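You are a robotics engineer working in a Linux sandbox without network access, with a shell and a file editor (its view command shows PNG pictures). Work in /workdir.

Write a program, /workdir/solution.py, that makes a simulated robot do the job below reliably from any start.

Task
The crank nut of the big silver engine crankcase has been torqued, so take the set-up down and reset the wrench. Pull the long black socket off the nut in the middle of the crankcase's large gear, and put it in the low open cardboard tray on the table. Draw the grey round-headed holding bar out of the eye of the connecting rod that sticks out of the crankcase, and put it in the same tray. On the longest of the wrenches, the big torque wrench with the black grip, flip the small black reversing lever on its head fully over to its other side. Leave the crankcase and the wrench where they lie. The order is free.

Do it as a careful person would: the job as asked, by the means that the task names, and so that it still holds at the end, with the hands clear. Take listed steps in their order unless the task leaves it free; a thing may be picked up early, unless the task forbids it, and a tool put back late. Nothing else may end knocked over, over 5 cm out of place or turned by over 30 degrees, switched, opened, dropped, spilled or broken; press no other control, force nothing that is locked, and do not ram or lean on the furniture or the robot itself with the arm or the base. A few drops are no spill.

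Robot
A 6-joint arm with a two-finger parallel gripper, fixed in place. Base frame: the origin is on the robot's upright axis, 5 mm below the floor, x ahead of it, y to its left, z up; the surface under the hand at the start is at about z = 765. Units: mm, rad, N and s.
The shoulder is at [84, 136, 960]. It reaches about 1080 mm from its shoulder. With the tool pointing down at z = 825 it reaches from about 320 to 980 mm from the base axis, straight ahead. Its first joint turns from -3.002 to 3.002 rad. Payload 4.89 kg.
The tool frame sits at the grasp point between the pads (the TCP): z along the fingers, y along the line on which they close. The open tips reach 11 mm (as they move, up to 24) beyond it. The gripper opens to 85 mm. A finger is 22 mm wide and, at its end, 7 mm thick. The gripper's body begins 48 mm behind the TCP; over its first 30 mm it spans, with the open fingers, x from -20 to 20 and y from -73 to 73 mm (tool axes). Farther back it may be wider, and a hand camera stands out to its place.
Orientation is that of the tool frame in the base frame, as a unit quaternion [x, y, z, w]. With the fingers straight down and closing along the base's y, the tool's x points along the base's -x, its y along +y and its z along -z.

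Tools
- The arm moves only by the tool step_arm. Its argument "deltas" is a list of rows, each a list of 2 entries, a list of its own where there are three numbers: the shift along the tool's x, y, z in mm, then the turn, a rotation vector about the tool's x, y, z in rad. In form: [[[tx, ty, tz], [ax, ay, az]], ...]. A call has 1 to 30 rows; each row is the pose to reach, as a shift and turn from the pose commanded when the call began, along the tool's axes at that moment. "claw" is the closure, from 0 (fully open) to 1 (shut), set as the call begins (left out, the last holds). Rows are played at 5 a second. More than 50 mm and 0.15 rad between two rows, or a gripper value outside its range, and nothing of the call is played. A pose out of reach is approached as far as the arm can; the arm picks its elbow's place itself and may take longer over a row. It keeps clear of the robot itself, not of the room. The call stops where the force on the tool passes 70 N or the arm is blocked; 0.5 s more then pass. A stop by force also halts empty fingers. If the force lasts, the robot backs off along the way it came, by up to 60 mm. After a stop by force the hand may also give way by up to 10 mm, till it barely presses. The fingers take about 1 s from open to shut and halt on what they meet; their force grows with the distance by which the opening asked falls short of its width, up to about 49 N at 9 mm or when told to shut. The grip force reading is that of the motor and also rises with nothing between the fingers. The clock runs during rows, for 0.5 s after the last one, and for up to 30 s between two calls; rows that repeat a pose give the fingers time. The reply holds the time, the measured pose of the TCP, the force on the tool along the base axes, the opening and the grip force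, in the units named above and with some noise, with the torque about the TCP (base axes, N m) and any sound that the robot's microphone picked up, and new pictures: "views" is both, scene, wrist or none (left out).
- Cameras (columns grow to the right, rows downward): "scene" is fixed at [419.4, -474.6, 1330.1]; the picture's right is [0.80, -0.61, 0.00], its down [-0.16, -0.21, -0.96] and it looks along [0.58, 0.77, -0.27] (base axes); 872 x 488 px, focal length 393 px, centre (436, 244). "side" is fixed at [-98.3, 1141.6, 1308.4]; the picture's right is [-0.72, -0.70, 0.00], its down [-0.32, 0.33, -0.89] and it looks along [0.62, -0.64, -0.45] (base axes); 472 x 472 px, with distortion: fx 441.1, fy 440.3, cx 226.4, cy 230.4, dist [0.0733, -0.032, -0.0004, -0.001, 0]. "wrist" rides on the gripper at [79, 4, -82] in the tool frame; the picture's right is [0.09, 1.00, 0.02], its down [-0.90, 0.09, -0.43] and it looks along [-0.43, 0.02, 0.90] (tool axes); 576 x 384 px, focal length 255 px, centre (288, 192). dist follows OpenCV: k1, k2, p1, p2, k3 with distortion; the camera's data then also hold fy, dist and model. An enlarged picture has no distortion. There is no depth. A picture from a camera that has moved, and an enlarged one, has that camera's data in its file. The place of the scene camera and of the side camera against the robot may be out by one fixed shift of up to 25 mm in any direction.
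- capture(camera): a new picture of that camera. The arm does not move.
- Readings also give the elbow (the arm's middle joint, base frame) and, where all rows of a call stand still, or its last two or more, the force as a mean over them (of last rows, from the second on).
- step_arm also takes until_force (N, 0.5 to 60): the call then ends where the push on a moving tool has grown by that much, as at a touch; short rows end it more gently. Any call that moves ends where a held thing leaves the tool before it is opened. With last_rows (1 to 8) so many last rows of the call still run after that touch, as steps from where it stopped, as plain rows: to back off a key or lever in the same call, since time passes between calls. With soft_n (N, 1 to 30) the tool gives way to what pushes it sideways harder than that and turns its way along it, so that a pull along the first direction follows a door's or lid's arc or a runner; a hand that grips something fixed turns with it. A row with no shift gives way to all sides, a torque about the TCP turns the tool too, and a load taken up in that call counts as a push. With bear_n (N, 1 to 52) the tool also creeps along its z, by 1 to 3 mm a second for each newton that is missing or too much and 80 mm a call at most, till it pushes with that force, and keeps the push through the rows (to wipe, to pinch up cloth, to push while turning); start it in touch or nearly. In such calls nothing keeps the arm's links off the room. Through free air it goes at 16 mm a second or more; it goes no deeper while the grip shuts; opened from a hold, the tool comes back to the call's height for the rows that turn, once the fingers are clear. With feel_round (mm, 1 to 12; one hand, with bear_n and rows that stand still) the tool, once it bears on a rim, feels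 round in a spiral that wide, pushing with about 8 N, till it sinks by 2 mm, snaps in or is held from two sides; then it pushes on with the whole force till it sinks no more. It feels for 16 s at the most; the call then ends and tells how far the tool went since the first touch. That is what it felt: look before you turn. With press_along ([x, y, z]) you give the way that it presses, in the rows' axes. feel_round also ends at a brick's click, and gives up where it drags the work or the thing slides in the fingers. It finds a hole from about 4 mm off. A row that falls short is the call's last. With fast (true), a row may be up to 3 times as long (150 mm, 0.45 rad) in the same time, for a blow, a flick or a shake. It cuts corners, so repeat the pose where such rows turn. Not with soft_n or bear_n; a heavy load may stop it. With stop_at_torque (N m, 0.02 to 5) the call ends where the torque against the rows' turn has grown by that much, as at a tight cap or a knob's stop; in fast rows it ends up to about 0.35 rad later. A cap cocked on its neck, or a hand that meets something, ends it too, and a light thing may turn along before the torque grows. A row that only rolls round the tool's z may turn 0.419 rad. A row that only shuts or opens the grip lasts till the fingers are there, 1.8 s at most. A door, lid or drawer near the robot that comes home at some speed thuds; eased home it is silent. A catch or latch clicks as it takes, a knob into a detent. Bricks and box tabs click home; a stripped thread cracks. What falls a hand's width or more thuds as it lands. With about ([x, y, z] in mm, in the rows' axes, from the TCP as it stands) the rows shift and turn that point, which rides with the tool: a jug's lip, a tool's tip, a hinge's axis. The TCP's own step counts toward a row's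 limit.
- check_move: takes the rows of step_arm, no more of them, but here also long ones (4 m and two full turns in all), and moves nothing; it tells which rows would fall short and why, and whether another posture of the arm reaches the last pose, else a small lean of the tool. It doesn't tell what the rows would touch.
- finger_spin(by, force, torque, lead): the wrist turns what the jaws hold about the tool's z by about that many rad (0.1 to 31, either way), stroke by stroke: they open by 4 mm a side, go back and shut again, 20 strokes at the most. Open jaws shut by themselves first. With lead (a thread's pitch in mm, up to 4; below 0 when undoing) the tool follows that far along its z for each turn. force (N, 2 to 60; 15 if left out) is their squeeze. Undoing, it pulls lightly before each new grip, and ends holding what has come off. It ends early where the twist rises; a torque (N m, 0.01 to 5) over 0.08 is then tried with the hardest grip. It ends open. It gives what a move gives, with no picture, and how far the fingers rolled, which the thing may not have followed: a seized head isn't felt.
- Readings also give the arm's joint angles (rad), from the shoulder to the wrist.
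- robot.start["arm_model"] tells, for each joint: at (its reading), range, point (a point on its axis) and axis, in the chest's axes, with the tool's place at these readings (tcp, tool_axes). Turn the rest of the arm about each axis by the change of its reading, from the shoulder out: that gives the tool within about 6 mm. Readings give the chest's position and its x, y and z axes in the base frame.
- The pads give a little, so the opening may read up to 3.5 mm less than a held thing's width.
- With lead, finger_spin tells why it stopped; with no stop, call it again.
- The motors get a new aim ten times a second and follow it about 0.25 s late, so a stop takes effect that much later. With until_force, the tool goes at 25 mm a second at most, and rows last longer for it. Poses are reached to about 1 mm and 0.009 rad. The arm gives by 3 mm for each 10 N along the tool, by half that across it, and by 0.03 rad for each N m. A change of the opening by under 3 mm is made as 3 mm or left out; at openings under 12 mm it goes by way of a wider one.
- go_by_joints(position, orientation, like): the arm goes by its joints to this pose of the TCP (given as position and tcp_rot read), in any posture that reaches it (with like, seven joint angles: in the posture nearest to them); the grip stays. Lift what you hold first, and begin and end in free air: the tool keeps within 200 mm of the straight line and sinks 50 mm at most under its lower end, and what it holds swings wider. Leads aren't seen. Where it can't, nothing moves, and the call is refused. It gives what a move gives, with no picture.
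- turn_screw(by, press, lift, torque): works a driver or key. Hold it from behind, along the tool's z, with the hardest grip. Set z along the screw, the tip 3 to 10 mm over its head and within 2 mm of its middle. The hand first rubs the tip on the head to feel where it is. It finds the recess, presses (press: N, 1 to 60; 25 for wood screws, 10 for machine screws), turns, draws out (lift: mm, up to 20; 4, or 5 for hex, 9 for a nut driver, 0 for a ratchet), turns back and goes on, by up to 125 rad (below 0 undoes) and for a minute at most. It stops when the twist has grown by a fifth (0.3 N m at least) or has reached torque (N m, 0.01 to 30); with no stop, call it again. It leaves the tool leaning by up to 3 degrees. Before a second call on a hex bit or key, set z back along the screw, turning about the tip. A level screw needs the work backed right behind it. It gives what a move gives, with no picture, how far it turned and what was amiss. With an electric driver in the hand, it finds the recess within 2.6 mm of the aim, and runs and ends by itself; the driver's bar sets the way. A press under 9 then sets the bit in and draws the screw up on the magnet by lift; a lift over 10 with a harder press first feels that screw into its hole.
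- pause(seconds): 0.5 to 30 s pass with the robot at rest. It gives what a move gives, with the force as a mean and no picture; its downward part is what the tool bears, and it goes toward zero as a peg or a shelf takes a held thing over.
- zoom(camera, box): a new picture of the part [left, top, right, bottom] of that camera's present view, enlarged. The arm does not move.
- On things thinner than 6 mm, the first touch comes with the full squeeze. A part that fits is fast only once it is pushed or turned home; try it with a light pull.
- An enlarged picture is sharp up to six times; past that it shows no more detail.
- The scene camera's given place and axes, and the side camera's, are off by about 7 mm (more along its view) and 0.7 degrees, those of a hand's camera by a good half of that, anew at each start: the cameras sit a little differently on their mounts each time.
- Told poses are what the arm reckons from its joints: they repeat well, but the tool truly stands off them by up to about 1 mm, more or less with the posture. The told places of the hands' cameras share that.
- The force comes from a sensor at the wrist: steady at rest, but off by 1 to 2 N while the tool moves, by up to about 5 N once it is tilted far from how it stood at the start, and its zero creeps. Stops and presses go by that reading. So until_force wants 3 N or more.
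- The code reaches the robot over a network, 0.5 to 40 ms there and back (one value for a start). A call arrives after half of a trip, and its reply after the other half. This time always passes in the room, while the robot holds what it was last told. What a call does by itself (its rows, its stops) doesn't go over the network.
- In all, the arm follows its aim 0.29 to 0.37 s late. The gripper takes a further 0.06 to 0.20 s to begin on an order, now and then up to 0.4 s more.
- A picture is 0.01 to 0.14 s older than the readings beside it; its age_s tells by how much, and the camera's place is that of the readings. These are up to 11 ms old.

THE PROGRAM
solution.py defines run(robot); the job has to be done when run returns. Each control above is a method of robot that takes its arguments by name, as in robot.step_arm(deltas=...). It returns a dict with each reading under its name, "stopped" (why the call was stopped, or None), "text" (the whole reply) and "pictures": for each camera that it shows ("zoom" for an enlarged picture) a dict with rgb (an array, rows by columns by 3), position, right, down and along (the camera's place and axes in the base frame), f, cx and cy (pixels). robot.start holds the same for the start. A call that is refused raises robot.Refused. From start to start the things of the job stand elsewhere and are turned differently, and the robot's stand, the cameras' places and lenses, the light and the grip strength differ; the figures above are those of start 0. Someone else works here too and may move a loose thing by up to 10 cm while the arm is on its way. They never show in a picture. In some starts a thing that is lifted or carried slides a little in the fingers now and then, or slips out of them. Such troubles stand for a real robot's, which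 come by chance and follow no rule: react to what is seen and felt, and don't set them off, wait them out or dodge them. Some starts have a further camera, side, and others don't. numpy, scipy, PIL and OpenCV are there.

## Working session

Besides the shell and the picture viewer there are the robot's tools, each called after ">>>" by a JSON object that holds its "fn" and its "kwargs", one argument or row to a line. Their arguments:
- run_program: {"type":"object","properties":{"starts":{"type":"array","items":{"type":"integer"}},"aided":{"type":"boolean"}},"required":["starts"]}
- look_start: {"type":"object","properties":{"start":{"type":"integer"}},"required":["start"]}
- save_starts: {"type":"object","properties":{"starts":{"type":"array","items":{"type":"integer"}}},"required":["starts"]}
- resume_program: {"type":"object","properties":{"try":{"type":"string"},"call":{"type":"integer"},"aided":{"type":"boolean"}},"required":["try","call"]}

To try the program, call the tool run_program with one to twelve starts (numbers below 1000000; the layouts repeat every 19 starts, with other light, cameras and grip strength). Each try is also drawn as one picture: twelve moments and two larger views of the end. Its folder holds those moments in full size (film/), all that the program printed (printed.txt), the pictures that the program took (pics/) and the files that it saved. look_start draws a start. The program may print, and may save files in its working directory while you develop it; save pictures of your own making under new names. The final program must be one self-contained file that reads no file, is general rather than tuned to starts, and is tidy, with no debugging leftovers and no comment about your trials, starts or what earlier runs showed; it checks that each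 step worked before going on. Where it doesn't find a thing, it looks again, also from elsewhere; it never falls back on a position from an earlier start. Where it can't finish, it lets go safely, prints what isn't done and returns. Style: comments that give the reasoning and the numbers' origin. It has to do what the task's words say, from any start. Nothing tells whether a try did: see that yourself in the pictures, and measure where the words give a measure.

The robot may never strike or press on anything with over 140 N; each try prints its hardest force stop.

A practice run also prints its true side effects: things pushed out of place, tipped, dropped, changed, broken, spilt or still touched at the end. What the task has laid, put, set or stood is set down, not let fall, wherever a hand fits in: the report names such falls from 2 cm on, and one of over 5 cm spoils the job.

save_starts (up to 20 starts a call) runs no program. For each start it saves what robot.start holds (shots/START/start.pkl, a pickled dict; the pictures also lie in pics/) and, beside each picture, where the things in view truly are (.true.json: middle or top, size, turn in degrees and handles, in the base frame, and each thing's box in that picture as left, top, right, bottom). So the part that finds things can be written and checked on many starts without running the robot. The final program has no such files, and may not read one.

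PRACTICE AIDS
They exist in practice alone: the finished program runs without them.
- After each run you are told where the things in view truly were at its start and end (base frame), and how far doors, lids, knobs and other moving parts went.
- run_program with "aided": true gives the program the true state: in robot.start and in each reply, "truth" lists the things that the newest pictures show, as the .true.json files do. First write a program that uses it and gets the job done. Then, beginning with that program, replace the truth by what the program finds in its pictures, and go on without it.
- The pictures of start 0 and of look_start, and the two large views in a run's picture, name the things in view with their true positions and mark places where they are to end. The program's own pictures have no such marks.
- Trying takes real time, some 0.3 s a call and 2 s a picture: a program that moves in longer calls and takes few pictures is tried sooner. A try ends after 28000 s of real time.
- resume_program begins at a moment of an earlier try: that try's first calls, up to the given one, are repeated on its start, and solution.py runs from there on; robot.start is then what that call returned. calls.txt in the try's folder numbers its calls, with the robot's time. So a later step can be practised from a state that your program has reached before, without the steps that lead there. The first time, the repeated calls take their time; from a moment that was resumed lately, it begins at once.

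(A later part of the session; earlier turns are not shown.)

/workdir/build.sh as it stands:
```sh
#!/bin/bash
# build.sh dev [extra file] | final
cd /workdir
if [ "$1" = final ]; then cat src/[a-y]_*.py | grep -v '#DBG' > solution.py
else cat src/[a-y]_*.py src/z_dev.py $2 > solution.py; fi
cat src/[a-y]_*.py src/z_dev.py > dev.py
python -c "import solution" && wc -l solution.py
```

View /workdir/runs/028_start2001/film.png

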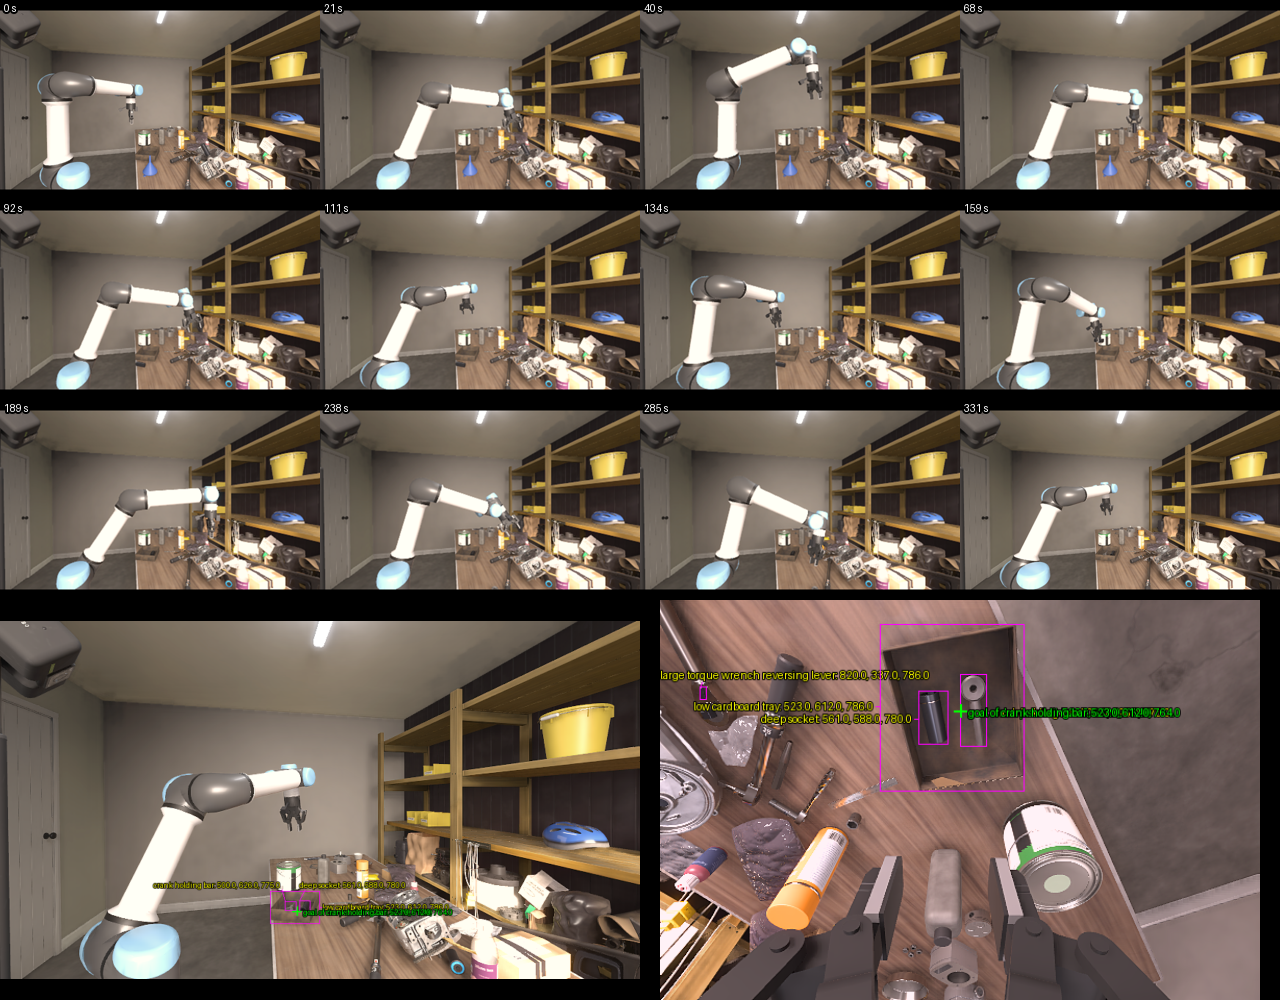

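```bash
cd /workdir && cp -r src parts/src_v5 && ./build.sh final && awk 'length>120{print FILENAME": "FNR": "length}' solution.py; grep -n -E "dbg|DBG|TAG|KEEP|open\(|pickle" solution.py; sed -n '/- the job/,$p' solution.py | head -135
```

```text
1172 solution.py
# ----------------------------------------------------------------------------------- the job

LEAN = 0.26      # the fingers point this much away from the robot, which adds 60 mm to its reach
DRAW = 140       # a part is drawn out so far, which takes it clear of everything round its seat
BAR_REACH = 105  # from the TCP to the bar's tip, when it is held by its head

# How to take a part, and what follows for putting it down: it then hangs so far under the TCP,
# and comes to rest over this span ahead of it. tip_first: it has to be laid over after it touches.
Grasp = namedtuple("Grasp", "part tcp tool width way_out hang span tip_first")


def leaning(ahead, up=UP, lean=LEAN):
    """The tool pointing down and a little ahead, closing sideways, with the camera behind it."""
    return frame(ahead * np.tan(lean) - up, -ahead)


class Job:
    """The three steps. Each can be begun anew after a setback, and returns once it is seen to be done."""

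    def __init__(self, robot):
        self.arm = Arm(robot)
        self.bench = Bench(self.arm)
        self.upset = False          # there has been a setback since the hand was last known to be clear
        self.seats_known = False
        self.senses = [1, -1]       # the two ways round to come over a fallen part
        self.grasp = None           # of the part that was taken last
        self.place = None           # where that part is to go
        self.sag = 0                # how far it may have slid down in the fingers
        self.taken = set()          # the parts that have been in the hand
        self.laid = {}              # where it has put them down
        self.stowed = {}            # sightings of those that lie in the tray
        self.ahead = None           # the tray's axis along which parts are laid
        self.lever_goal = None

    def stow(self, part):
        """Bring a part into the tray, from wherever it is."""
        if not self.arm.holding:
            grasp = self.locate(part)
            if grasp is None:
                return
            # Nothing is taken without a place for it. The tray may be moved meanwhile, so it is chosen twice.
            self.place = self.choose_place(grasp)
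            self.take(grasp)
        self.look_into_tray()
        self.place = self.choose_place(self.grasp)
        self.put_down()
        self.look_into_tray()
        if part not in self.stowed:
            raise Setback(f"the {part} does not show in the tray")

    def look_into_tray(self):
        self.bench.find_tray()
        loose = self.taken - {self.grasp.part} if self.arm.holding else self.taken
        seen = {part: self.bench.in_tray(part, self.laid.get(part)) for part in loose}
        self.stowed = {part: sighting for part, sighting in seen.items() if sighting}

    def locate(self, part):
        """Find a part, bring the open hand over it and give the grasp; None if it can stay where it is."""
        bench = self.bench
        if not self.seats_known:
            bench.find_crankcase()
            self.seats_known = True
            self.look_into_tray()
        sighting = self.stowed.get(part)
        # A part that has only fallen into the tray may lie on the other one or in its way. It is laid
        # properly, unless it is so near a wall that a finger could catch the tray.
        if sighting and (part in self.laid or bench.tray_room(sighting.pose[:3]) < sighting.rest.width / 2 + 18):
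            return None
        if not sighting and part not in bench.seated:
            sighting = bench.find_fallen(part)
        if sighting:
            return self.over_fallen(part, sighting)
        # A part that was seen in its seat and now shows nowhere may just have turned there, and is felt for.
        if part not in bench.seats:
            raise Setback(f"the {part} is nowhere to be seen")
        return self.over_seat(part)

    def over_seat(self, part):
        bench = self.bench
        seat = bench.origin + bench.axes @ bench.seats[part]
        if part == SOCKET:
            # The pads then cover the socket's upper half.
            uphill, _, axis = bench.axes.T
            grasp = Grasp(part, seat - axis * 18, leaning(uphill, axis), SOCKET_WIDTH, way_out=axis,
                          hang=SOCKET_LENGTH - 18, span=(-17, 17), tip_first=False)
        else:
            # From straight above, flat on the head's sides, with the tips short of the rod. The bar then
            # hangs about 45 degrees ahead; laid over, it needs its own length and a finger's half width.
            facing = bench.axes @ BAR_FACING
            down = frame(facing, -UP)[:, 0]
            grasp = Grasp(part, seat - down * 12, frame(down, np.cross(down, facing)), BAR_HEAD_WIDTH,
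                          way_out=bench.axes @ BAR_AXIS, hang=85, span=(-48, 78), tip_first=True)
        bench.go_over(grasp.tcp - grasp.tool[:, 2] * 95, grasp.tool)
        bench.check_crankcase()
        self.arm.grip(grasp.width + 20)
        return grasp

    def over_fallen(self, part, sighting):
        _, pose, rest = sighting
        axis, away = heading(pose[3]), (pose[:3] - self.bench.origin) * [1, 1, 0]
        # Close by the crankcase the hand leans aside from it. The camera's side needs room, too:
        # if the reach allows, it is turned away from the crankcase first, and the other way next time.
        aside = np.cross(axis, np.cross(unit(away), axis)) * (0.35 if distance(away, 0) < 180 else 0)
        self.senses.reverse()
        for sense in np.multiply(self.senses, np.copysign(1, axis @ away)):
            tool = leaning(axis * sense, unit(UP + aside))
            # The fingertips end 5 mm under the part's middle.
            tcp = pose[:3] - tool[:, 2] * (fingertip(rest.width) - 5)
            if self.arm.reaches(tcp + UP * DRAW, tool):
                break
        else:
            raise Setback(f"the {part} lies out of reach")
        self.arm.grip(rest.width + 13)
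        if self.bench.go_over(tcp - tool[:, 2] * 90, tool, step=5, until_force=8):
            raise Setback(f"the hand met something on its way to the {part}")
        span = np.sort(np.multiply(rest.span, sense)) + 5
        hang = tcp[2] - pose[2] + rest.height
        return Grasp(part, tcp, tool, rest.width, way_out=UP, hang=hang, span=span, tip_first=False)

    def take(self, grasp):
        arm, part = self.arm, grasp.part
        arm.line(grasp.tcp, grasp.tool, step=5, until_force=8)
        if distance(arm.tcp, grasp.tcp) > 6:
            raise Setback(f"the hand met something on its way to the {part}")
        self.taken.add(part)
        arm.grip(0)
        if abs(arm.opening - grasp.width) > 4:
            raise Setback(f"the fingers missed the {part}")
        self.grasp, arm.holding = grasp, True
        self.sag = 35       # less than the tray's depth, so that its rim is not taken for its floor
        self.stowed.pop(part, None)
        self.laid.pop(part, None)
        # A tight fit takes up to 49 N. Both parts are free after 60 mm.
        if arm.line(arm.tcp + grasp.way_out * 60, step=5, until_force=55):
            arm.release(grasp.width + 20)
```

>>> {"fn": "run_program", "kwargs": {
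  "starts": [30001,30002,30003,30004,30005,30006,30007,30008,30009,30010,30011,30012]
}}

```text
start 30001: the program ran to its end; ended at 190 s after 93 calls; force stops 0; side effects: none; picture: runs/029_start30001/film.png
truly, at the start (base frame, mm): deep socket middle [805.0, 269.0, 965.0], turned -105.0 degrees; card tray top [453.0, 805.0, 769.0], turned 134.0 degrees; crank holding bar middle [808.0, 165.0, 903.0], turned -109.0 degrees; measuring jug middle [420.0, 438.0, 837.0], turned -67.0 degrees; large torque wrench setting grip middle [620.0, 136.0, 783.0], turned to 0.0 degrees (shut 0.0, open 270.0)
truly, at the end (base frame, mm): deep socket middle [500.0, 794.0, 808.0], turned -38.0 degrees; card tray top [453.0, 805.0, 769.0], turned 134.0 degrees; crank holding bar middle [419.0, 832.0, 783.0], turned -46.0 degrees; large torque wrench reversing lever middle [772.0, 465.0, 791.0], turned to 50.0 degrees (shut 0.0, open 50.0); large torque wrench square drive middle [781.0, 495.0, 796.0], turned to -0.0 degrees (shut 0.0, open 360.0); crank nut middle [820.0, 262.0, 935.0], turned -105.0 degrees; small idler gear middle [884.0, 286.0, 942.0], turned to -0.0 degrees (shut 0.0, open 360.0); large starter gear middle [826.0, 260.0, 921.0], turned to 0.0 degrees (shut 0.0, open 360.0); small torque wrench setting grip middle [672.0, 532.0, 782.0], turned to 0.0 degrees (shut 0.0, open 270.0); engine crankcase middle [887.0, 397.0, 858.0], turned -105.0 degrees; bubble wrap middle [817.0, 549.0, 768.0]; large torque wrench middle [721.0, 357.0, 779.0], turned -114.0 degrees; small torque wrench middle [804.0, 606.0, 782.0], turned -151.0 degrees; taper punch middle [768.0, 619.0, 772.0], turned 119.0 degrees; crankshaft middle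 [845.0, 252.0, 881.0], turned to -0.2 degrees (shut 0.0, open 360.0); can lid middle [810.0, 801.0, 947.0], turned -13.0 degrees
truly, parts that move: large torque wrench setting grip turns from 0 (shut) to 270 (open) degrees: 0 at the start, 0 to 0 on the way, 0 at the end; large starter gear turns from 0 (shut) to 360 (open) degrees: 0 at the start, 0 to 0 on the way, 0 at the end; small idler gear turns from 0 (shut) to 360 (open) degrees: -0 at the start, -0 to -0 on the way, -0 at the end; crankshaft turns from 0 (shut) to 360 (open) degrees: -0.2 at the start, -0.2 to -0.2 on the way, -0.2 at the end; connecting rod turns from 0 (shut) to 360 (open) degrees: -12.3 at the start, -12.3 to -12.2 on the way, -12.3 at the end; cam chain turns from -100 (shut) to 100 (open) degrees: -1.5 at the start, -1.5 to -1.5 on the way, -1.5 at the end; cam chain turns from -100 (shut) to 100 (open) degrees: 1.4 at the start, 1.4 to 1.4 on the way, 1.4 at the end; chain tensioner guide turns from 0 (shut) to 12 (open) degrees: -0 at the start, -0 to -0 on the way, -0 at the end
Done: socket and bar are in the tray, and the lever is over.

start 30002: the program ran to its end; ended at 179 s after 89 calls; force stops 0; side effects: none; picture: runs/029_start30002/film.png
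truly, at the start (base frame, mm): deep socket middle [811.0, 201.0, 969.0], turned -109.0 degrees; card tray top [454.0, 396.0, 772.0], turned -69.0 degrees; crank holding bar middle [808.0, 98.0, 907.0], turned -112.0 degrees; large torque wrench reversing lever middle [784.0, 403.0, 795.0], turned to -0.0 degrees (shut 0.0, open 50.0); low cardboard tray middle [454.0, 396.0, 792.0], turned -69.0 degrees; small torque wrench setting grip middle [694.0, 473.0, 785.0], turned to 0.0 degrees (shut 0.0, open 270.0)
truly, at the end (base frame, mm): deep socket middle [492.0, 366.0, 811.0], turned -60.0 degrees; card tray top [454.0, 396.0, 772.0], turned -69.0 degrees; crank holding bar middle [436.0, 430.0, 787.0], turned -69.0 degrees; large torque wrench reversing lever middle [789.0, 400.0, 795.0], turned to 50.0 degrees (shut 0.0, open 50.0); large torque wrench square drive middle [801.0, 429.0, 799.0], turned to 0.0 degrees (shut 0.0, open 360.0); crank nut middle [825.0, 194.0, 938.0], turned -109.0 degrees; small torque wrench setting grip middle [694.0, 473.0, 785.0], turned to 0.0 degrees (shut 0.0, open 270.0); small idler gear middle [891.0, 214.0, 945.0], turned to -0.0 degrees (shut 0.0, open 360.0); large starter gear middle [832.0, 191.0, 924.0], turned to 0.0 degrees (shut 0.0, open 360.0); engine crankcase middle [901.0, 325.0, 861.0], turned -109.0 degrees; bubble wrap middle [839.0, 480.0, 771.0]; can lid middle [848.0, 732.0, 951.0], turned -16.0 degrees; small torque wrench middle [831.0, 538.0, 785.0], turned -154.0 degrees; taper punch middle [795.0, 553.0, 775.0], turned 115.0 degrees; large torque wrench middle [731.0, 295.0, 783.0], turned -118.0 degrees; extension bar middle [905.0, 535.0, 785.0], turned -154.0 degrees
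truly, parts that move: large torque wrench reversing lever turns from 0 (shut) to 50 (open) degrees: -0 at the start, -0 to 50 on the way, 50 at the end; small torque wrench setting grip turns from 0 (shut) to 270 (open) degrees: 0 at the start, 0 to 0 on the way, 0 at the end; large starter gear turns from 0 (shut) to 360 (open) degrees: 0 at the start, 0 to 0 on the way, 0 at the end; small idler gear turns from 0 (shut) to 360 (open) degrees: -0 at the start, -0 to -0 on the way, -0 at the end; crankshaft turns from 0 (shut) to 360 (open) degrees: -0.2 at the start, -0.2 to -0.2 on the way, -0.2 at the end; connecting rod turns from 0 (shut) to 360 (open) degrees: -12.3 at the start, -12.3 to -12.3 on the way, -12.3 at the end; cam chain turns from -100 (shut) to 100 (open) degrees: -1.5 at the start, -1.5 to -1.5 on the way, -1.5 at the end; chain tensioner guide turns from 0 (shut) to 12 (open) degrees: -0 at the start, -0 to -0 on the way, -0 at the end
Done: socket and bar are in the tray, and the lever is over.

start 30003: the program ran to its end; ended at 180 s after 90 calls; force stops 0; side effects: none; picture: runs/029_start30003/film.png
truly, at the start (base frame, mm): deep socket middle [245.0, -770.0, 964.0], turned 160.0 degrees; card tray top [664.0, -489.0, 767.0], turned -100.0 degrees; crank holding bar middle [141.0, -765.0, 902.0], turned 156.0 degrees; large torque wrench reversing lever middle [447.0, -748.0, 790.0], turned to -0.0 degrees (shut 0.0, open 50.0); large starter gear middle [234.0, -791.0, 920.0], turned to 0.0 degrees (shut 0.0, open 360.0); connecting rod middle [173.0, -778.0, 880.0], turned to -12.3 degrees (shut 0.0, open 360.0); large torque wrench setting grip middle [128.0, -575.0, 782.0], turned to 0.0 degrees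 (shut 0.0, open 270.0); chain tensioner guide middle [87.0, -825.0, 878.0], turned to -0.0 degrees (shut 0.0, open 12.0); cam chain middle [145.0, -732.0, 812.0], turned to -3.1 degrees (shut -100.0, open 100.0); cam chain middle [142.0, -753.0, 822.0], turned to -5.5 degrees (shut -100.0, open 100.0); cam chain middle [139.0, -777.0, 833.0], turned to 1.4 degrees (shut -100.0, open 100.0); crankshaft middle [225.0, -809.0, 879.0], turned to -0.2 degrees (shut 0.0, open 360.0); small idler gear middle [256.0, -851.0, 940.0], turned to -0.0 degrees (shut 0.0, open 360.0); cam chain middle [135.0, -803.0, 845.0], turned to -1.5 degrees (shut -100.0, open 100.0); bottle cap middle [34.0, -923.0, 952.0], turned 172.0 degrees
truly, at the end (base frame, mm): deep socket middle [684.0, -538.0, 806.0], turned -92.0 degrees; crank holding bar middle [667.0, -463.0, 782.0], turned -99.0 degrees; large torque wrench reversing lever middle [443.0, -754.0, 790.0], turned to 50.0 degrees (shut 0.0, open 50.0); large torque wrench square drive middle [472.0, -765.0, 794.0], turned to -0.0 degrees (shut 0.0, open 360.0); crank nut middle [238.0, -784.0, 934.0], turned 159.0 degrees; small idler gear middle [256.0, -851.0, 940.0], turned to -0.0 degrees (shut 0.0, open 360.0); large starter gear middle [234.0, -791.0, 920.0], turned to 0.0 degrees (shut 0.0, open 360.0); small torque wrench setting grip middle [519.0, -660.0, 780.0], turned to 0.0 degrees (shut 0.0, open 270.0); engine crankcase middle [366.0, -863.0, 857.0], turned 160.0 degrees; bubble wrap middle [523.0, -805.0, 767.0]; small torque wrench middle [581.0, -798.0, 781.0], turned 114.0 degrees; large torque wrench middle [336.0, -700.0, 778.0], turned 155.0 degrees; taper punch middle [597.0, -763.0, 770.0], turned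 24.0 degrees; small torque wrench reversing lever middle [589.0, -841.0, 783.0], turned to 0.0 degrees (shut 0.0, open 50.0); crankshaft middle [225.0, -809.0, 879.0], turned to -1.5 degrees (shut 0.0, open 360.0); can lid middle [775.0, -819.0, 946.0], turned -107.0 degrees
truly, parts that move: large torque wrench reversing lever turns from 0 (shut) to 50 (open) degrees: -0 at the start, -0 to 50 on the way, 50 at the end; large starter gear turns from 0 (shut) to 360 (open) degrees: 0 at the start, 0 to 0 on the way, 0 at the end; connecting rod turns from 0 (shut) to 360 (open) degrees: -12.3 at the start, -12.3 to -11 on the way, -11 at the end; large torque wrench setting grip turns from 0 (shut) to 270 (open) degrees: 0 at the start, 0 to 0 on the way, 0 at the end; chain tensioner guide turns from 0 (shut) to 12 (open) degrees: -0 at the start, -0 to -0 on the way, -0 at the end; cam chain turns from -100 (shut) to 100 (open) degrees: -3.1 at the start, -3.1 to -3.1 on the way, -3.1 at the end; cam chain turns from -100 (shut) to 100 (open) degrees: -5.5 at the start, -5.6 to -5.5 on the way, -5.6 at the end; cam chain turns from -100 (shut) to 100 (open) degrees: 1.4 at the start, 1.4 to 1.4 on the way, 1.4 at the end
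Done: socket and bar are in the tray, and the lever is over.

start 30004: the program ran to its end; ended at 177 s after 90 calls; force stops 0; side effects: none; picture: runs/029_start30004/film.png
truly, at the start (base frame, mm): deep socket middle [812.0, 211.0, 956.0], turned -107.0 degrees; card tray top [438.0, 514.0, 760.0], turned -37.0 degrees; crank holding bar middle [812.0, 108.0, 894.0], turned -111.0 degrees; large torque wrench reversing lever middle [780.0, 412.0, 782.0], turned to -0.0 degrees (shut 0.0, open 50.0); large torque wrench setting grip middle [623.0, 84.0, 774.0], turned to 0.0 degrees (shut 0.0, open 270.0)
truly, at the end (base frame, mm): deep socket middle [486.0, 508.0, 799.0], turned -8.0 degrees; card tray top [438.0, 514.0, 760.0], turned -37.0 degrees; crank holding bar middle [398.0, 540.0, 774.0], turned -38.0 degrees; large torque wrench reversing lever middle [785.0, 409.0, 782.0], turned to 50.0 degrees (shut 0.0, open 50.0); large torque wrench square drive middle [796.0, 438.0, 787.0], turned to -0.0 degrees (shut 0.0, open 360.0); crank nut middle [827.0, 205.0, 926.0], turned -107.0 degrees; small idler gear middle [892.0, 226.0, 932.0], turned to -0.0 degrees (shut 0.0, open 360.0); large starter gear middle [833.0, 202.0, 912.0], turned to 0.0 degrees (shut 0.0, open 360.0); small torque wrench setting grip middle [688.0, 479.0, 772.0], turned to 0.0 degrees (shut 0.0, open 270.0); engine crankcase middle [899.0, 337.0, 849.0], turned -107.0 degrees; bubble wrap middle [833.0, 491.0, 759.0]; small torque wrench middle [822.0, 549.0, 773.0], turned -153.0 degrees; large torque wrench middle [730.0, 303.0, 770.0], turned -116.0 degrees; taper punch middle [786.0, 563.0, 763.0], turned 117.0 degrees; small torque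 wrench reversing lever middle [865.0, 558.0, 775.0], turned to 0.0 degrees (shut 0.0, open 50.0); can lid middle [833.0, 743.0, 938.0], turned -14.0 degrees
truly, parts that move: large torque wrench reversing lever turns from 0 (shut) to 50 (open) degrees: -0 at the start, -0 to 50 on the way, 50 at the end; large torque wrench setting grip turns from 0 (shut) to 270 (open) degrees: 0 at the start, 0 to 0 on the way, 0 at the end; large starter gear turns from 0 (shut) to 360 (open) degrees: 0 at the start, 0 to 0 on the way, 0 at the end; small idler gear turns from 0 (shut) to 360 (open) degrees: -0 at the start, -0 to -0 on the way, -0 at the end; crankshaft turns from 0 (shut) to 360 (open) degrees: -0.2 at the start, -0.2 to -0.2 on the way, -0.2 at the end; cam chain turns from -100 (shut) to 100 (open) degrees: 1.4 at the start, 1.4 to 1.4 on the way, 1.4 at the end; chain tensioner guide turns from 0 (shut) to 12 (open) degrees: -0 at the start, -0 to -0 on the way, -0 at the end; cam chain turns from -100 (shut) to 100 (open) degrees: -5.5 at the start, -5.6 to -5.5 on the way, -5.6 at the end
Done: socket and bar are in the tray, and the lever is over.

start 30005: the program ran to its end; ended at 195 s after 96 calls; force stops 0; side effects: none; picture: runs/029_start30005/film.png
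truly, at the start (base frame, mm): deep socket middle [779.0, 291.0, 965.0], turned -105.0 degrees; card tray top [456.0, 751.0, 768.0], turned -28.0 degrees; crank holding bar middle [784.0, 187.0, 903.0], turned -108.0 degrees; large torque wrench reversing lever middle [739.0, 490.0, 791.0], turned to -0.0 degrees (shut 0.0, open 50.0)
truly, at the end (base frame, mm): deep socket middle [507.0, 757.0, 807.0], turned -16.0 degrees; card tray top [456.0, 751.0, 768.0], turned -28.0 degrees; crank holding bar middle [422.0, 776.0, 782.0], turned -27.0 degrees; large torque wrench reversing lever middle [744.0, 487.0, 791.0], turned to 50.0 degrees (shut 0.0, open 50.0); large torque wrench square drive middle [753.0, 517.0, 795.0], turned to -0.0 degrees (shut 0.0, open 360.0); crank nut middle [795.0, 285.0, 934.0], turned -105.0 degrees; small idler gear middle [859.0, 309.0, 941.0], turned to -0.0 degrees (shut 0.0, open 360.0); large starter gear middle [801.0, 282.0, 920.0], turned to 0.0 degrees (shut 0.0, open 360.0); engine crankcase middle [861.0, 420.0, 857.0], turned -105.0 degrees; small torque wrench setting grip middle [644.0, 553.0, 781.0], turned to 0.0 degrees (shut 0.0, open 270.0); bubble wrap middle [789.0, 571.0, 767.0]; large torque wrench middle [697.0, 376.0, 779.0], turned -112.0 degrees; small torque wrench middle [776.0, 628.0, 781.0], turned -150.0 degrees; crankshaft middle [820.0, 275.0, 880.0], turned to -0.2 degrees (shut 0.0, open 360.0); taper punch middle [739.0, 641.0, 771.0], turned 119.0 degrees; small torque wrench reversing lever middle [818.0, 640.0, 784.0], turned to 0.0 degrees (shut 0.0, open 50.0)
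truly, parts that move: large torque wrench reversing lever turns from 0 (shut) to 50 (open) degrees: -0 at the start, -0 to 50 on the way, 50 at the end; large starter gear turns from 0 (shut) to 360 (open) degrees: 0 at the start, 0 to 0 on the way, 0 at the end; small idler gear turns from 0 (shut) to 360 (open) degrees: -0 at the start, -0 to -0 on the way, -0 at the end; crankshaft turns from 0 (shut) to 360 (open) degrees: -0.2 at the start, -0.2 to -0.2 on the way, -0.2 at the end; connecting rod turns from 0 (shut) to 360 (open) degrees: -12.3 at the start, -12.3 to -11.9 on the way, -12.3 at the end; cam chain turns from -100 (shut) to 100 (open) degrees: -1.5 at the start, -1.5 to -1.5 on the way, -1.5 at the end; cam chain turns from -100 (shut) to 100 (open) degrees: 1.4 at the start, 1.4 to 1.4 on the way, 1.4 at the end; chain tensioner guide turns from 0 (shut) to 12 (open) degrees: -0 at the start, -0 to -0 on the way, -0 at the end
Done: socket and bar are in the tray, and the lever is over.

start 30006: the program ran to its end; ended at 198 s after 96 calls; force stops 0; side effects: none; picture: runs/029_start30006/film.png
truly, at the start (base frame, mm): deep socket middle [694.0, -521.0, 957.0], turned -157.0 degrees; card tray top [851.0, 112.0, 761.0], turned 149.0 degrees; crank holding bar middle [614.0, -588.0, 895.0], turned -161.0 degrees; large torque wrench reversing lever middle [826.0, -368.0, 783.0], turned to -0.0 degrees (shut 0.0, open 50.0); funnel middle [610.0, -138.0, 819.0], turned 91.0 degrees; large torque wrench setting grip middle [475.0, -458.0, 776.0], turned to 0.0 degrees (shut 0.0, open 270.0)
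truly, at the end (base frame, mm): deep socket middle [855.0, 61.0, 800.0], turned -94.0 degrees; card tray top [851.0, 112.0, 761.0], turned 149.0 degrees; crank holding bar middle [877.0, 147.0, 776.0], turned -122.0 degrees; large torque wrench reversing lever middle [829.0, -374.0, 783.0], turned to 50.0 degrees (shut 0.0, open 50.0); large torque wrench square drive middle [858.0, -363.0, 788.0], turned to -0.0 degrees (shut 0.0, open 360.0); crank nut middle [698.0, -537.0, 927.0], turned -157.0 degrees; small idler gear middle [756.0, -573.0, 934.0], turned to -0.0 degrees (shut 0.0, open 360.0); large starter gear middle [700.0, -543.0, 913.0], turned to 0.0 degrees (shut 0.0, open 360.0); engine crankcase middle [846.0, -507.0, 850.0], turned -157.0 degrees; small torque wrench setting grip middle [819.0, -254.0, 774.0], turned to 0.0 degrees (shut 0.0, open 270.0); bubble wrap middle [921.0, -357.0, 760.0]; large torque wrench middle [713.0, -405.0, 771.0], turned -164.0 degrees; small torque wrench middle [959.0, -312.0, 774.0], turned 157.0 degrees; crankshaft middle [705.0, -563.0, 873.0], turned to -0.2 degrees (shut 0.0, open 360.0); taper punch middle [946.0, -275.0, 764.0], turned 67.0 degrees; can lid middle [1115.0, -196.0, 939.0], turned -65.0 degrees
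truly, parts that move: large torque wrench reversing lever turns from 0 (shut) to 50 (open) degrees: -0 at the start, -0 to 50 on the way, 50 at the end; large torque wrench setting grip turns from 0 (shut) to 270 (open) degrees: 0 at the start, 0 to 0 on the way, 0 at the end; large starter gear turns from 0 (shut) to 360 (open) degrees: 0 at the start, 0 to 0 on the way, 0 at the end; small idler gear turns from 0 (shut) to 360 (open) degrees: -0 at the start, -0 to -0 on the way, -0 at the end; crankshaft turns from 0 (shut) to 360 (open) degrees: -0.2 at the start, -0.2 to -0.2 on the way, -0.2 at the end; connecting rod turns from 0 (shut) to 360 (open) degrees: -12.3 at the start, -12.3 to -12.1 on the way, -12.3 at the end; cam chain turns from -100 (shut) to 100 (open) degrees: -1.5 at the start, -1.5 to -1.5 on the way, -1.5 at the end; cam chain turns from -100 (shut) to 100 (open) degrees: 1.4 at the start, 1.4 to 1.4 on the way, 1.4 at the end
Done: socket and bar are in the tray, and the lever is over.

start 30007: the program ran to its end; ended at 183 s after 89 calls; force stops 0; side effects: none; picture: runs/029_start30007/film.png
truly, at the start (base frame, mm): deep socket middle [828.0, 134.0, 960.0], turned -114.0 degrees; card tray top [523.0, 612.0, 764.0], turned 152.0 degrees; crank holding bar middle [816.0, 31.0, 898.0], turned -118.0 degrees; funnel middle [464.0, 322.0, 822.0], turned -140.0 degrees
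truly, at the end (base frame, mm): deep socket middle [572.0, 612.0, 803.0], turned -12.0 degrees; card tray top [523.0, 612.0, 764.0], turned 152.0 degrees; crank holding bar middle [479.0, 628.0, 779.0], turned -29.0 degrees; large torque wrench reversing lever middle [825.0, 334.0, 786.0], turned to 50.0 degrees (shut 0.0, open 50.0); large torque wrench square drive middle [839.0, 362.0, 791.0], turned to -0.0 degrees (shut 0.0, open 360.0); small torque wrench setting grip middle [737.0, 415.0, 777.0], turned to 0.0 degrees (shut 0.0, open 270.0); crank nut middle [842.0, 126.0, 930.0], turned -114.0 degrees; small idler gear middle [910.0, 139.0, 937.0], turned to -0.0 degrees (shut 0.0, open 360.0); can lid middle [913.0, 659.0, 942.0], turned -21.0 degrees; engine crankcase middle [930.0, 249.0, 853.0], turned -114.0 degrees; bubble wrap middle [882.0, 409.0, 763.0]; small torque wrench middle [879.0, 468.0, 777.0], turned -160.0 degrees; large starter gear middle [848.0, 122.0, 916.0], turned to 0.0 degrees (shut 0.0, open 360.0); taper punch middle [845.0, 486.0, 767.0], turned 110.0 degrees; large torque wrench middle [757.0, 235.0, 774.0], turned -123.0 degrees; extension bar middle [953.0, 458.0, 777.0], turned -160.0 degrees
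truly, parts that move: large starter gear turns from 0 (shut) to 360 (open) degrees: 0 at the start, 0 to 0 on the way, 0 at the end; small idler gear turns from 0 (shut) to 360 (open) degrees: -0 at the start, -0 to -0 on the way, -0 at the end; crankshaft turns from 0 (shut) to 360 (open) degrees: -0.2 at the start, -0.2 to -0.2 on the way, -0.2 at the end; connecting rod turns from 0 (shut) to 360 (open) degrees: -12.3 at the start, -12.3 to -12.2 on the way, -12.3 at the end; cam chain turns from -100 (shut) to 100 (open) degrees: -1.5 at the start, -1.5 to -1.5 on the way, -1.5 at the end; cam chain turns from -100 (shut) to 100 (open) degrees: 1.4 at the start, 1.4 to 1.4 on the way, 1.4 at the end; chain tensioner guide turns from 0 (shut) to 12 (open) degrees: -0 at the start, -0 to -0 on the way, -0 at the end; cam chain turns from -100 (shut) to 100 (open) degrees: -5.5 at the start, -5.6 to -5.5 on the way, -5.6 at the end
Done: socket and bar are in the tray, and the lever is over.

start 30008: the program ran to its end; ended at 180 s after 92 calls; force stops 0; side effects: none; picture: runs/029_start30008/film.png
truly, at the start (base frame, mm): deep socket middle [817.0, 234.0, 962.0], turned -106.0 degrees; card tray top [496.0, 566.0, 765.0], turned -91.0 degrees; crank holding bar middle [819.0, 130.0, 900.0], turned -110.0 degrees; large torque wrench reversing lever middle [781.0, 434.0, 788.0], turned to -0.0 degrees (shut 0.0, open 50.0); large torque wrench setting grip middle [630.0, 104.0, 780.0], turned to 0.0 degrees (shut 0.0, open 270.0)
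truly, at the end (base frame, mm): deep socket middle [542.0, 589.0, 804.0], turned 7.0 degrees; card tray top [496.0, 566.0, 765.0], turned -91.0 degrees; crank holding bar middle [451.0, 561.0, 780.0], turned -1.0 degrees; large torque wrench reversing lever middle [786.0, 431.0, 788.0], turned to 50.0 degrees (shut 0.0, open 50.0); large torque wrench square drive middle [796.0, 460.0, 792.0], turned to -0.0 degrees (shut 0.0, open 360.0); crank nut middle [832.0, 228.0, 931.0], turned -106.0 degrees; small idler gear middle [896.0, 250.0, 938.0], turned to -0.0 degrees (shut 0.0, open 360.0); small torque wrench setting grip middle [688.0, 499.0, 778.0], turned to 0.0 degrees (shut 0.0, open 270.0); large starter gear middle [838.0, 225.0, 917.0], turned to 0.0 degrees (shut 0.0, open 360.0); engine crankcase middle [901.0, 361.0, 854.0], turned -106.0 degrees; bubble wrap middle [832.0, 514.0, 765.0]; small torque wrench middle [821.0, 571.0, 779.0], turned -152.0 degrees; large torque wrench middle [735.0, 322.0, 776.0], turned -114.0 degrees; can lid middle [829.0, 766.0, 944.0], turned -14.0 degrees; taper punch middle [785.0, 585.0, 768.0], turned 118.0 degrees; small torque wrench reversing lever middle [864.0, 582.0, 781.0], turned to 0.0 degrees (shut 0.0, open 50.0)
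truly, parts that move: large torque wrench reversing lever turns from 0 (shut) to 50 (open) degrees: -0 at the start, -0 to 50 on the way, 50 at the end; large torque wrench setting grip turns from 0 (shut) to 270 (open) degrees: 0 at the start, 0 to 0 on the way, 0 at the end; large starter gear turns from 0 (shut) to 360 (open) degrees: 0 at the start, 0 to 0 on the way, 0 at the end; small idler gear turns from 0 (shut) to 360 (open) degrees: -0 at the start, -0 to -0 on the way, -0 at the end; crankshaft turns from 0 (shut) to 360 (open) degrees: -0.2 at the start, -0.2 to -0.2 on the way, -0.2 at the end; connecting rod turns from 0 (shut) to 360 (open) degrees: -12.3 at the start, -12.3 to -12.3 on the way, -12.3 at the end; cam chain turns from -100 (shut) to 100 (open) degrees: -1.5 at the start, -1.5 to -1.5 on the way, -1.5 at the end; cam chain turns from -100 (shut) to 100 (open) degrees: 1.4 at the start, 1.4 to 1.4 on the way, 1.4 at the end
Done: socket and bar are in the tray, and the lever is over.

start 30009: the program ran to its end; ended at 178 s after 90 calls; force stops 0; side effects: none; picture: runs/029_start30009/film.png
truly, at the start (base frame, mm): deep socket middle [435.0, 720.0, 952.0], turned -63.0 degrees; card tray top [37.0, 630.0, 756.0], turned -24.0 degrees; crank holding bar middle [508.0, 647.0, 890.0], turned -66.0 degrees; large torque wrench reversing lever middle [271.0, 840.0, 778.0], turned to -0.0 degrees (shut 0.0, open 50.0); lid middle [267.0, 393.0, 967.0], turned 79.0 degrees; low cardboard tray middle [37.0, 630.0, 777.0], turned -24.0 degrees; motor oil bottle middle [267.0, 393.0, 863.0], turned 79.0 degrees
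truly, at the end (base frame, mm): deep socket middle [87.0, 639.0, 795.0], turned -14.0 degrees; card tray top [37.0, 630.0, 756.0], turned -24.0 degrees; crank holding bar middle [1.0, 654.0, 770.0], turned -25.0 degrees; large torque wrench reversing lever middle [278.0, 842.0, 778.0], turned to 50.0 degrees (shut 0.0, open 50.0); large torque wrench square drive middle [264.0, 870.0, 783.0], turned to -0.0 degrees (shut 0.0, open 360.0); crank nut middle [450.0, 726.0, 922.0], turned -63.0 degrees; small idler gear middle [482.0, 787.0, 928.0], turned to -0.0 degrees (shut 0.0, open 360.0); large starter gear middle [457.0, 728.0, 908.0], turned to 0.0 degrees (shut 0.0, open 360.0); engine crankcase middle [408.0, 871.0, 845.0], turned -62.0 degrees; small torque wrench setting grip middle [159.0, 824.0, 769.0], turned to 0.0 degrees (shut 0.0, open 270.0); bubble wrap middle [254.0, 934.0, 755.0]; small torque wrench middle [206.0, 968.0, 769.0], turned -108.0 degrees; large torque wrench middle [317.0, 729.0, 766.0], turned -70.0 degrees; taper punch middle [170.0, 953.0, 758.0], turned 162.0 degrees; crankshaft middle [476.0, 735.0, 868.0], turned to -0.2 degrees (shut 0.0, open 360.0); can lid middle [77.0, 1114.0, 934.0], turned 30.0 degrees
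truly, parts that move: large torque wrench reversing lever turns from 0 (shut) to 50 (open) degrees: -0 at the start, -0 to 50 on the way, 50 at the end; large starter gear turns from 0 (shut) to 360 (open) degrees: 0 at the start, 0 to 0 on the way, 0 at the end; small idler gear turns from 0 (shut) to 360 (open) degrees: -0 at the start, -0 to -0 on the way, -0 at the end; crankshaft turns from 0 (shut) to 360 (open) degrees: -0.2 at the start, -0.2 to -0.2 on the way, -0.2 at the end; connecting rod turns from 0 (shut) to 360 (open) degrees: -12.3 at the start, -12.3 to -12.3 on the way, -12.3 at the end; cam chain turns from -100 (shut) to 100 (open) degrees: -1.5 at the start, -1.5 to -1.5 on the way, -1.5 at the end; cam chain turns from -100 (shut) to 100 (open) degrees: 1.4 at the start, 1.4 to 1.4 on the way, 1.4 at the end; cam chain turns from -100 (shut) to 100 (open) degrees: -5.5 at the start, -5.6 to -5.5 on the way, -5.6 at the end
Done: socket and bar are in the tray, and the lever is over.

start 30010: the program ran to its end; ended at 198 s after 98 calls; force stops 0; side effects: none; picture: runs/029_start30010/film.png
truly, at the start (base frame, mm): deep socket middle [784.0, 162.0, 956.0], turned -111.0 degrees; card tray top [503.0, 761.0, 760.0], turned 133.0 degrees; crank holding bar middle [777.0, 59.0, 894.0], turned -115.0 degrees; large torque wrench reversing lever middle [765.0, 364.0, 782.0], turned to -0.0 degrees (shut 0.0, open 50.0); funnel middle [485.0, 440.0, 818.0], turned 91.0 degrees
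truly, at the end (base frame, mm): deep socket middle [552.0, 748.0, 799.0], turned -39.0 degrees; card tray top [503.0, 761.0, 760.0], turned 133.0 degrees; crank holding bar middle [471.0, 788.0, 774.0], turned -47.0 degrees; large torque wrench reversing lever middle [770.0, 361.0, 782.0], turned to 50.0 degrees (shut 0.0, open 50.0); large torque wrench square drive middle [781.0, 390.0, 787.0], turned to -0.0 degrees (shut 0.0, open 360.0); crank nut middle [798.0, 154.0, 926.0], turned -111.0 degrees; small idler gear middle [865.0, 171.0, 933.0], turned to -0.0 degrees (shut 0.0, open 360.0); small torque wrench setting grip middle [678.0, 437.0, 773.0], turned to 0.0 degrees (shut 0.0, open 270.0); large starter gear middle [805.0, 151.0, 912.0], turned to 0.0 degrees (shut 0.0, open 360.0); engine crankcase middle [879.0, 282.0, 849.0], turned -111.0 degrees; bubble wrap middle [823.0, 439.0, 759.0]; small torque wrench middle [816.0, 498.0, 773.0], turned -156.0 degrees; can lid middle [840.0, 691.0, 938.0], turned -18.0 degrees; taper punch middle [781.0, 514.0, 762.0], turned 113.0 degrees; large torque wrench middle [712.0, 255.0, 770.0], turned -117.0 degrees; extension bar middle [890.0, 492.0, 773.0], turned -156.0 degrees
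truly, parts that move: large torque wrench reversing lever turns from 0 (shut) to 50 (open) degrees: -0 at the start, -0 to 50 on the way, 50 at the end; large starter gear turns from 0 (shut) to 360 (open) degrees: 0 at the start, 0 to 0 on the way, 0 at the end; small idler gear turns from 0 (shut) to 360 (open) degrees: -0 at the start, -0 to -0 on the way, -0 at the end; crankshaft turns from 0 (shut) to 360 (open) degrees: -0.2 at the start, -0.2 to -0.2 on the way, -0.2 at the end; connecting rod turns from 0 (shut) to 360 (open) degrees: -12.3 at the start, -12.3 to -12.3 on the way, -12.3 at the end; cam chain turns from -100 (shut) to 100 (open) degrees: -1.5 at the start, -1.5 to -1.5 on the way, -1.5 at the end; cam chain turns from -100 (shut) to 100 (open) degrees: 1.4 at the start, 1.4 to 1.4 on the way, 1.4 at the end; chain tensioner guide turns from 0 (shut) to 12 (open) degrees: -0 at the start, -0 to -0 on the way, -0 at the end
Done: socket and bar are in the tray, and the lever is over.

start 30011: the program ran to its end; ended at 185 s after 90 calls; force stops 0; side effects: none; picture: runs/029_start30011/film.png
truly, at the start (base frame, mm): deep socket middle [749.0, -444.0, 953.0], turned -153.0 degrees; card tray top [745.0, 108.0, 756.0], turned -134.0 degrees; crank holding bar middle [674.0, -516.0, 891.0], turned -157.0 degrees
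truly, at the end (base frame, mm): deep socket middle [794.0, 99.0, 795.0], turned -18.0 degrees; card tray top [745.0, 108.0, 756.0], turned -134.0 degrees; crank holding bar middle [712.0, 134.0, 771.0], turned -45.0 degrees; large torque wrench reversing lever middle [872.0, -287.0, 779.0], turned to 50.0 degrees (shut 0.0, open 50.0); large torque wrench square drive middle [901.0, -274.0, 784.0], turned to -0.0 degrees (shut 0.0, open 360.0); crank nut middle [754.0, -459.0, 923.0], turned -153.0 degrees; small idler gear middle [815.0, -491.0, 929.0], turned to -0.0 degrees (shut 0.0, open 360.0); large starter gear middle [756.0, -466.0, 909.0], turned to 0.0 degrees (shut 0.0, open 360.0); small torque wrench setting grip middle [854.0, -169.0, 769.0], turned to 0.0 degrees (shut 0.0, open 270.0); engine crankcase middle [899.0, -419.0, 846.0], turned -153.0 degrees; bubble wrap middle [963.0, -264.0, 756.0]; small torque wrench middle [998.0, -217.0, 770.0], turned 161.0 degrees; large torque wrench middle [758.0, -325.0, 767.0], turned -160.0 degrees; taper punch middle [983.0, -181.0, 759.0], turned 71.0 degrees; can lid middle [1145.0, -89.0, 935.0], turned -60.0 degrees; crankshaft middle [763.0, -485.0, 868.0], turned to -0.2 degrees (shut 0.0, open 360.0)
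truly, parts that move: large starter gear turns from 0 (shut) to 360 (open) degrees: 0 at the start, 0 to 0 on the way, 0 at the end; small idler gear turns from 0 (shut) to 360 (open) degrees: -0 at the start, -0 to -0 on the way, -0 at the end; crankshaft turns from 0 (shut) to 360 (open) degrees: -0.2 at the start, -0.2 to -0.2 on the way, -0.2 at the end; connecting rod turns from 0 (shut) to 360 (open) degrees: -12.3 at the start, -12.3 to -12 on the way, -12.3 at the end; cam chain turns from -100 (shut) to 100 (open) degrees: 1.4 at the start, 1.4 to 1.4 on the way, 1.4 at the end; chain tensioner guide turns from 0 (shut) to 12 (open) degrees: -0 at the start, -0 to -0 on the way, -0 at the end; cam chain turns from -100 (shut) to 100 (open) degrees: -5.5 at the start, -5.6 to -5.5 on the way, -5.6 at the end; cam chain turns from -100 (shut) to 100 (open) degrees: -3.1 at the start, -3.1 to -3.1 on the way, -3.1 at the end
Done: socket and bar are in the tray, and the lever is over.

start 30012: the program ran to its end; ended at 189 s after 90 calls; force stops 0; side effects: none; picture: runs/029_start30012/film.png
truly, at the start (base frame, mm): deep socket middle [849.0, 193.0, 961.0], turned -112.0 degrees; card tray top [634.0, 715.0, 764.0], turned 1.0 degrees; crank holding bar middle [840.0, 89.0, 899.0], turned -115.0 degrees; large torque wrench reversing lever middle [833.0, 395.0, 787.0], turned to -0.0 degrees (shut 0.0, open 50.0); measuring jug middle [495.0, 438.0, 833.0], turned 60.0 degrees
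truly, at the end (base frame, mm): deep socket middle [681.0, 747.0, 803.0], turned 12.0 degrees; card tray top [634.0, 715.0, 764.0], turned 1.0 degrees; crank holding bar middle [595.0, 709.0, 779.0], turned 1.0 degrees; large torque wrench reversing lever middle [838.0, 392.0, 787.0], turned to 50.0 degrees (shut 0.0, open 50.0); large torque wrench square drive middle [851.0, 420.0, 791.0], turned to 0.0 degrees (shut 0.0, open 360.0); crank nut middle [863.0, 185.0, 930.0], turned -112.0 degrees; small idler gear middle [930.0, 201.0, 937.0], turned to -0.0 degrees (shut 0.0, open 360.0); large starter gear middle [869.0, 181.0, 916.0], turned to 0.0 degrees (shut 0.0, open 360.0); small torque wrench setting grip middle [747.0, 470.0, 777.0], turned to 0.0 degrees (shut 0.0, open 270.0); engine crankcase middle [945.0, 311.0, 853.0], turned -112.0 degrees; bubble wrap middle [892.0, 469.0, 763.0]; small torque wrench middle [886.0, 528.0, 777.0], turned -157.0 degrees; large torque wrench middle [774.0, 290.0, 775.0], turned -121.0 degrees; taper punch middle [852.0, 545.0, 767.0], turned 112.0 degrees; crankshaft middle [887.0, 172.0, 876.0], turned to -0.2 degrees (shut 0.0, open 360.0); can lid middle [913.0, 721.0, 943.0], turned -19.0 degrees
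truly, parts that move: large torque wrench reversing lever turns from 0 (shut) to 50 (open) degrees: -0 at the start, -0 to 50 on the way, 50 at the end; large starter gear turns from 0 (shut) to 360 (open) degrees: 0 at the start, 0 to 0 on the way, 0 at the end; small idler gear turns from 0 (shut) to 360 (open) degrees: -0 at the start, -0 to -0 on the way, -0 at the end; crankshaft turns from 0 (shut) to 360 (open) degrees: -0.2 at the start, -0.2 to -0.2 on the way, -0.2 at the end; connecting rod turns from 0 (shut) to 360 (open) degrees: -12.3 at the start, -12.3 to -12.3 on the way, -12.3 at the end; cam chain turns from -100 (shut) to 100 (open) degrees: 1.4 at the start, 1.4 to 1.4 on the way, 1.4 at the end; chain tensioner guide turns from 0 (shut) to 12 (open) degrees: -0 at the start, -0 to -0 on the way, -0 at the end; cam chain turns from -100 (shut) to 100 (open) degrees: -5.5 at the start, -5.6 to -5.5 on the way, -5.6 at the end
Done: socket and bar are in the tray, and the lever is over.
```

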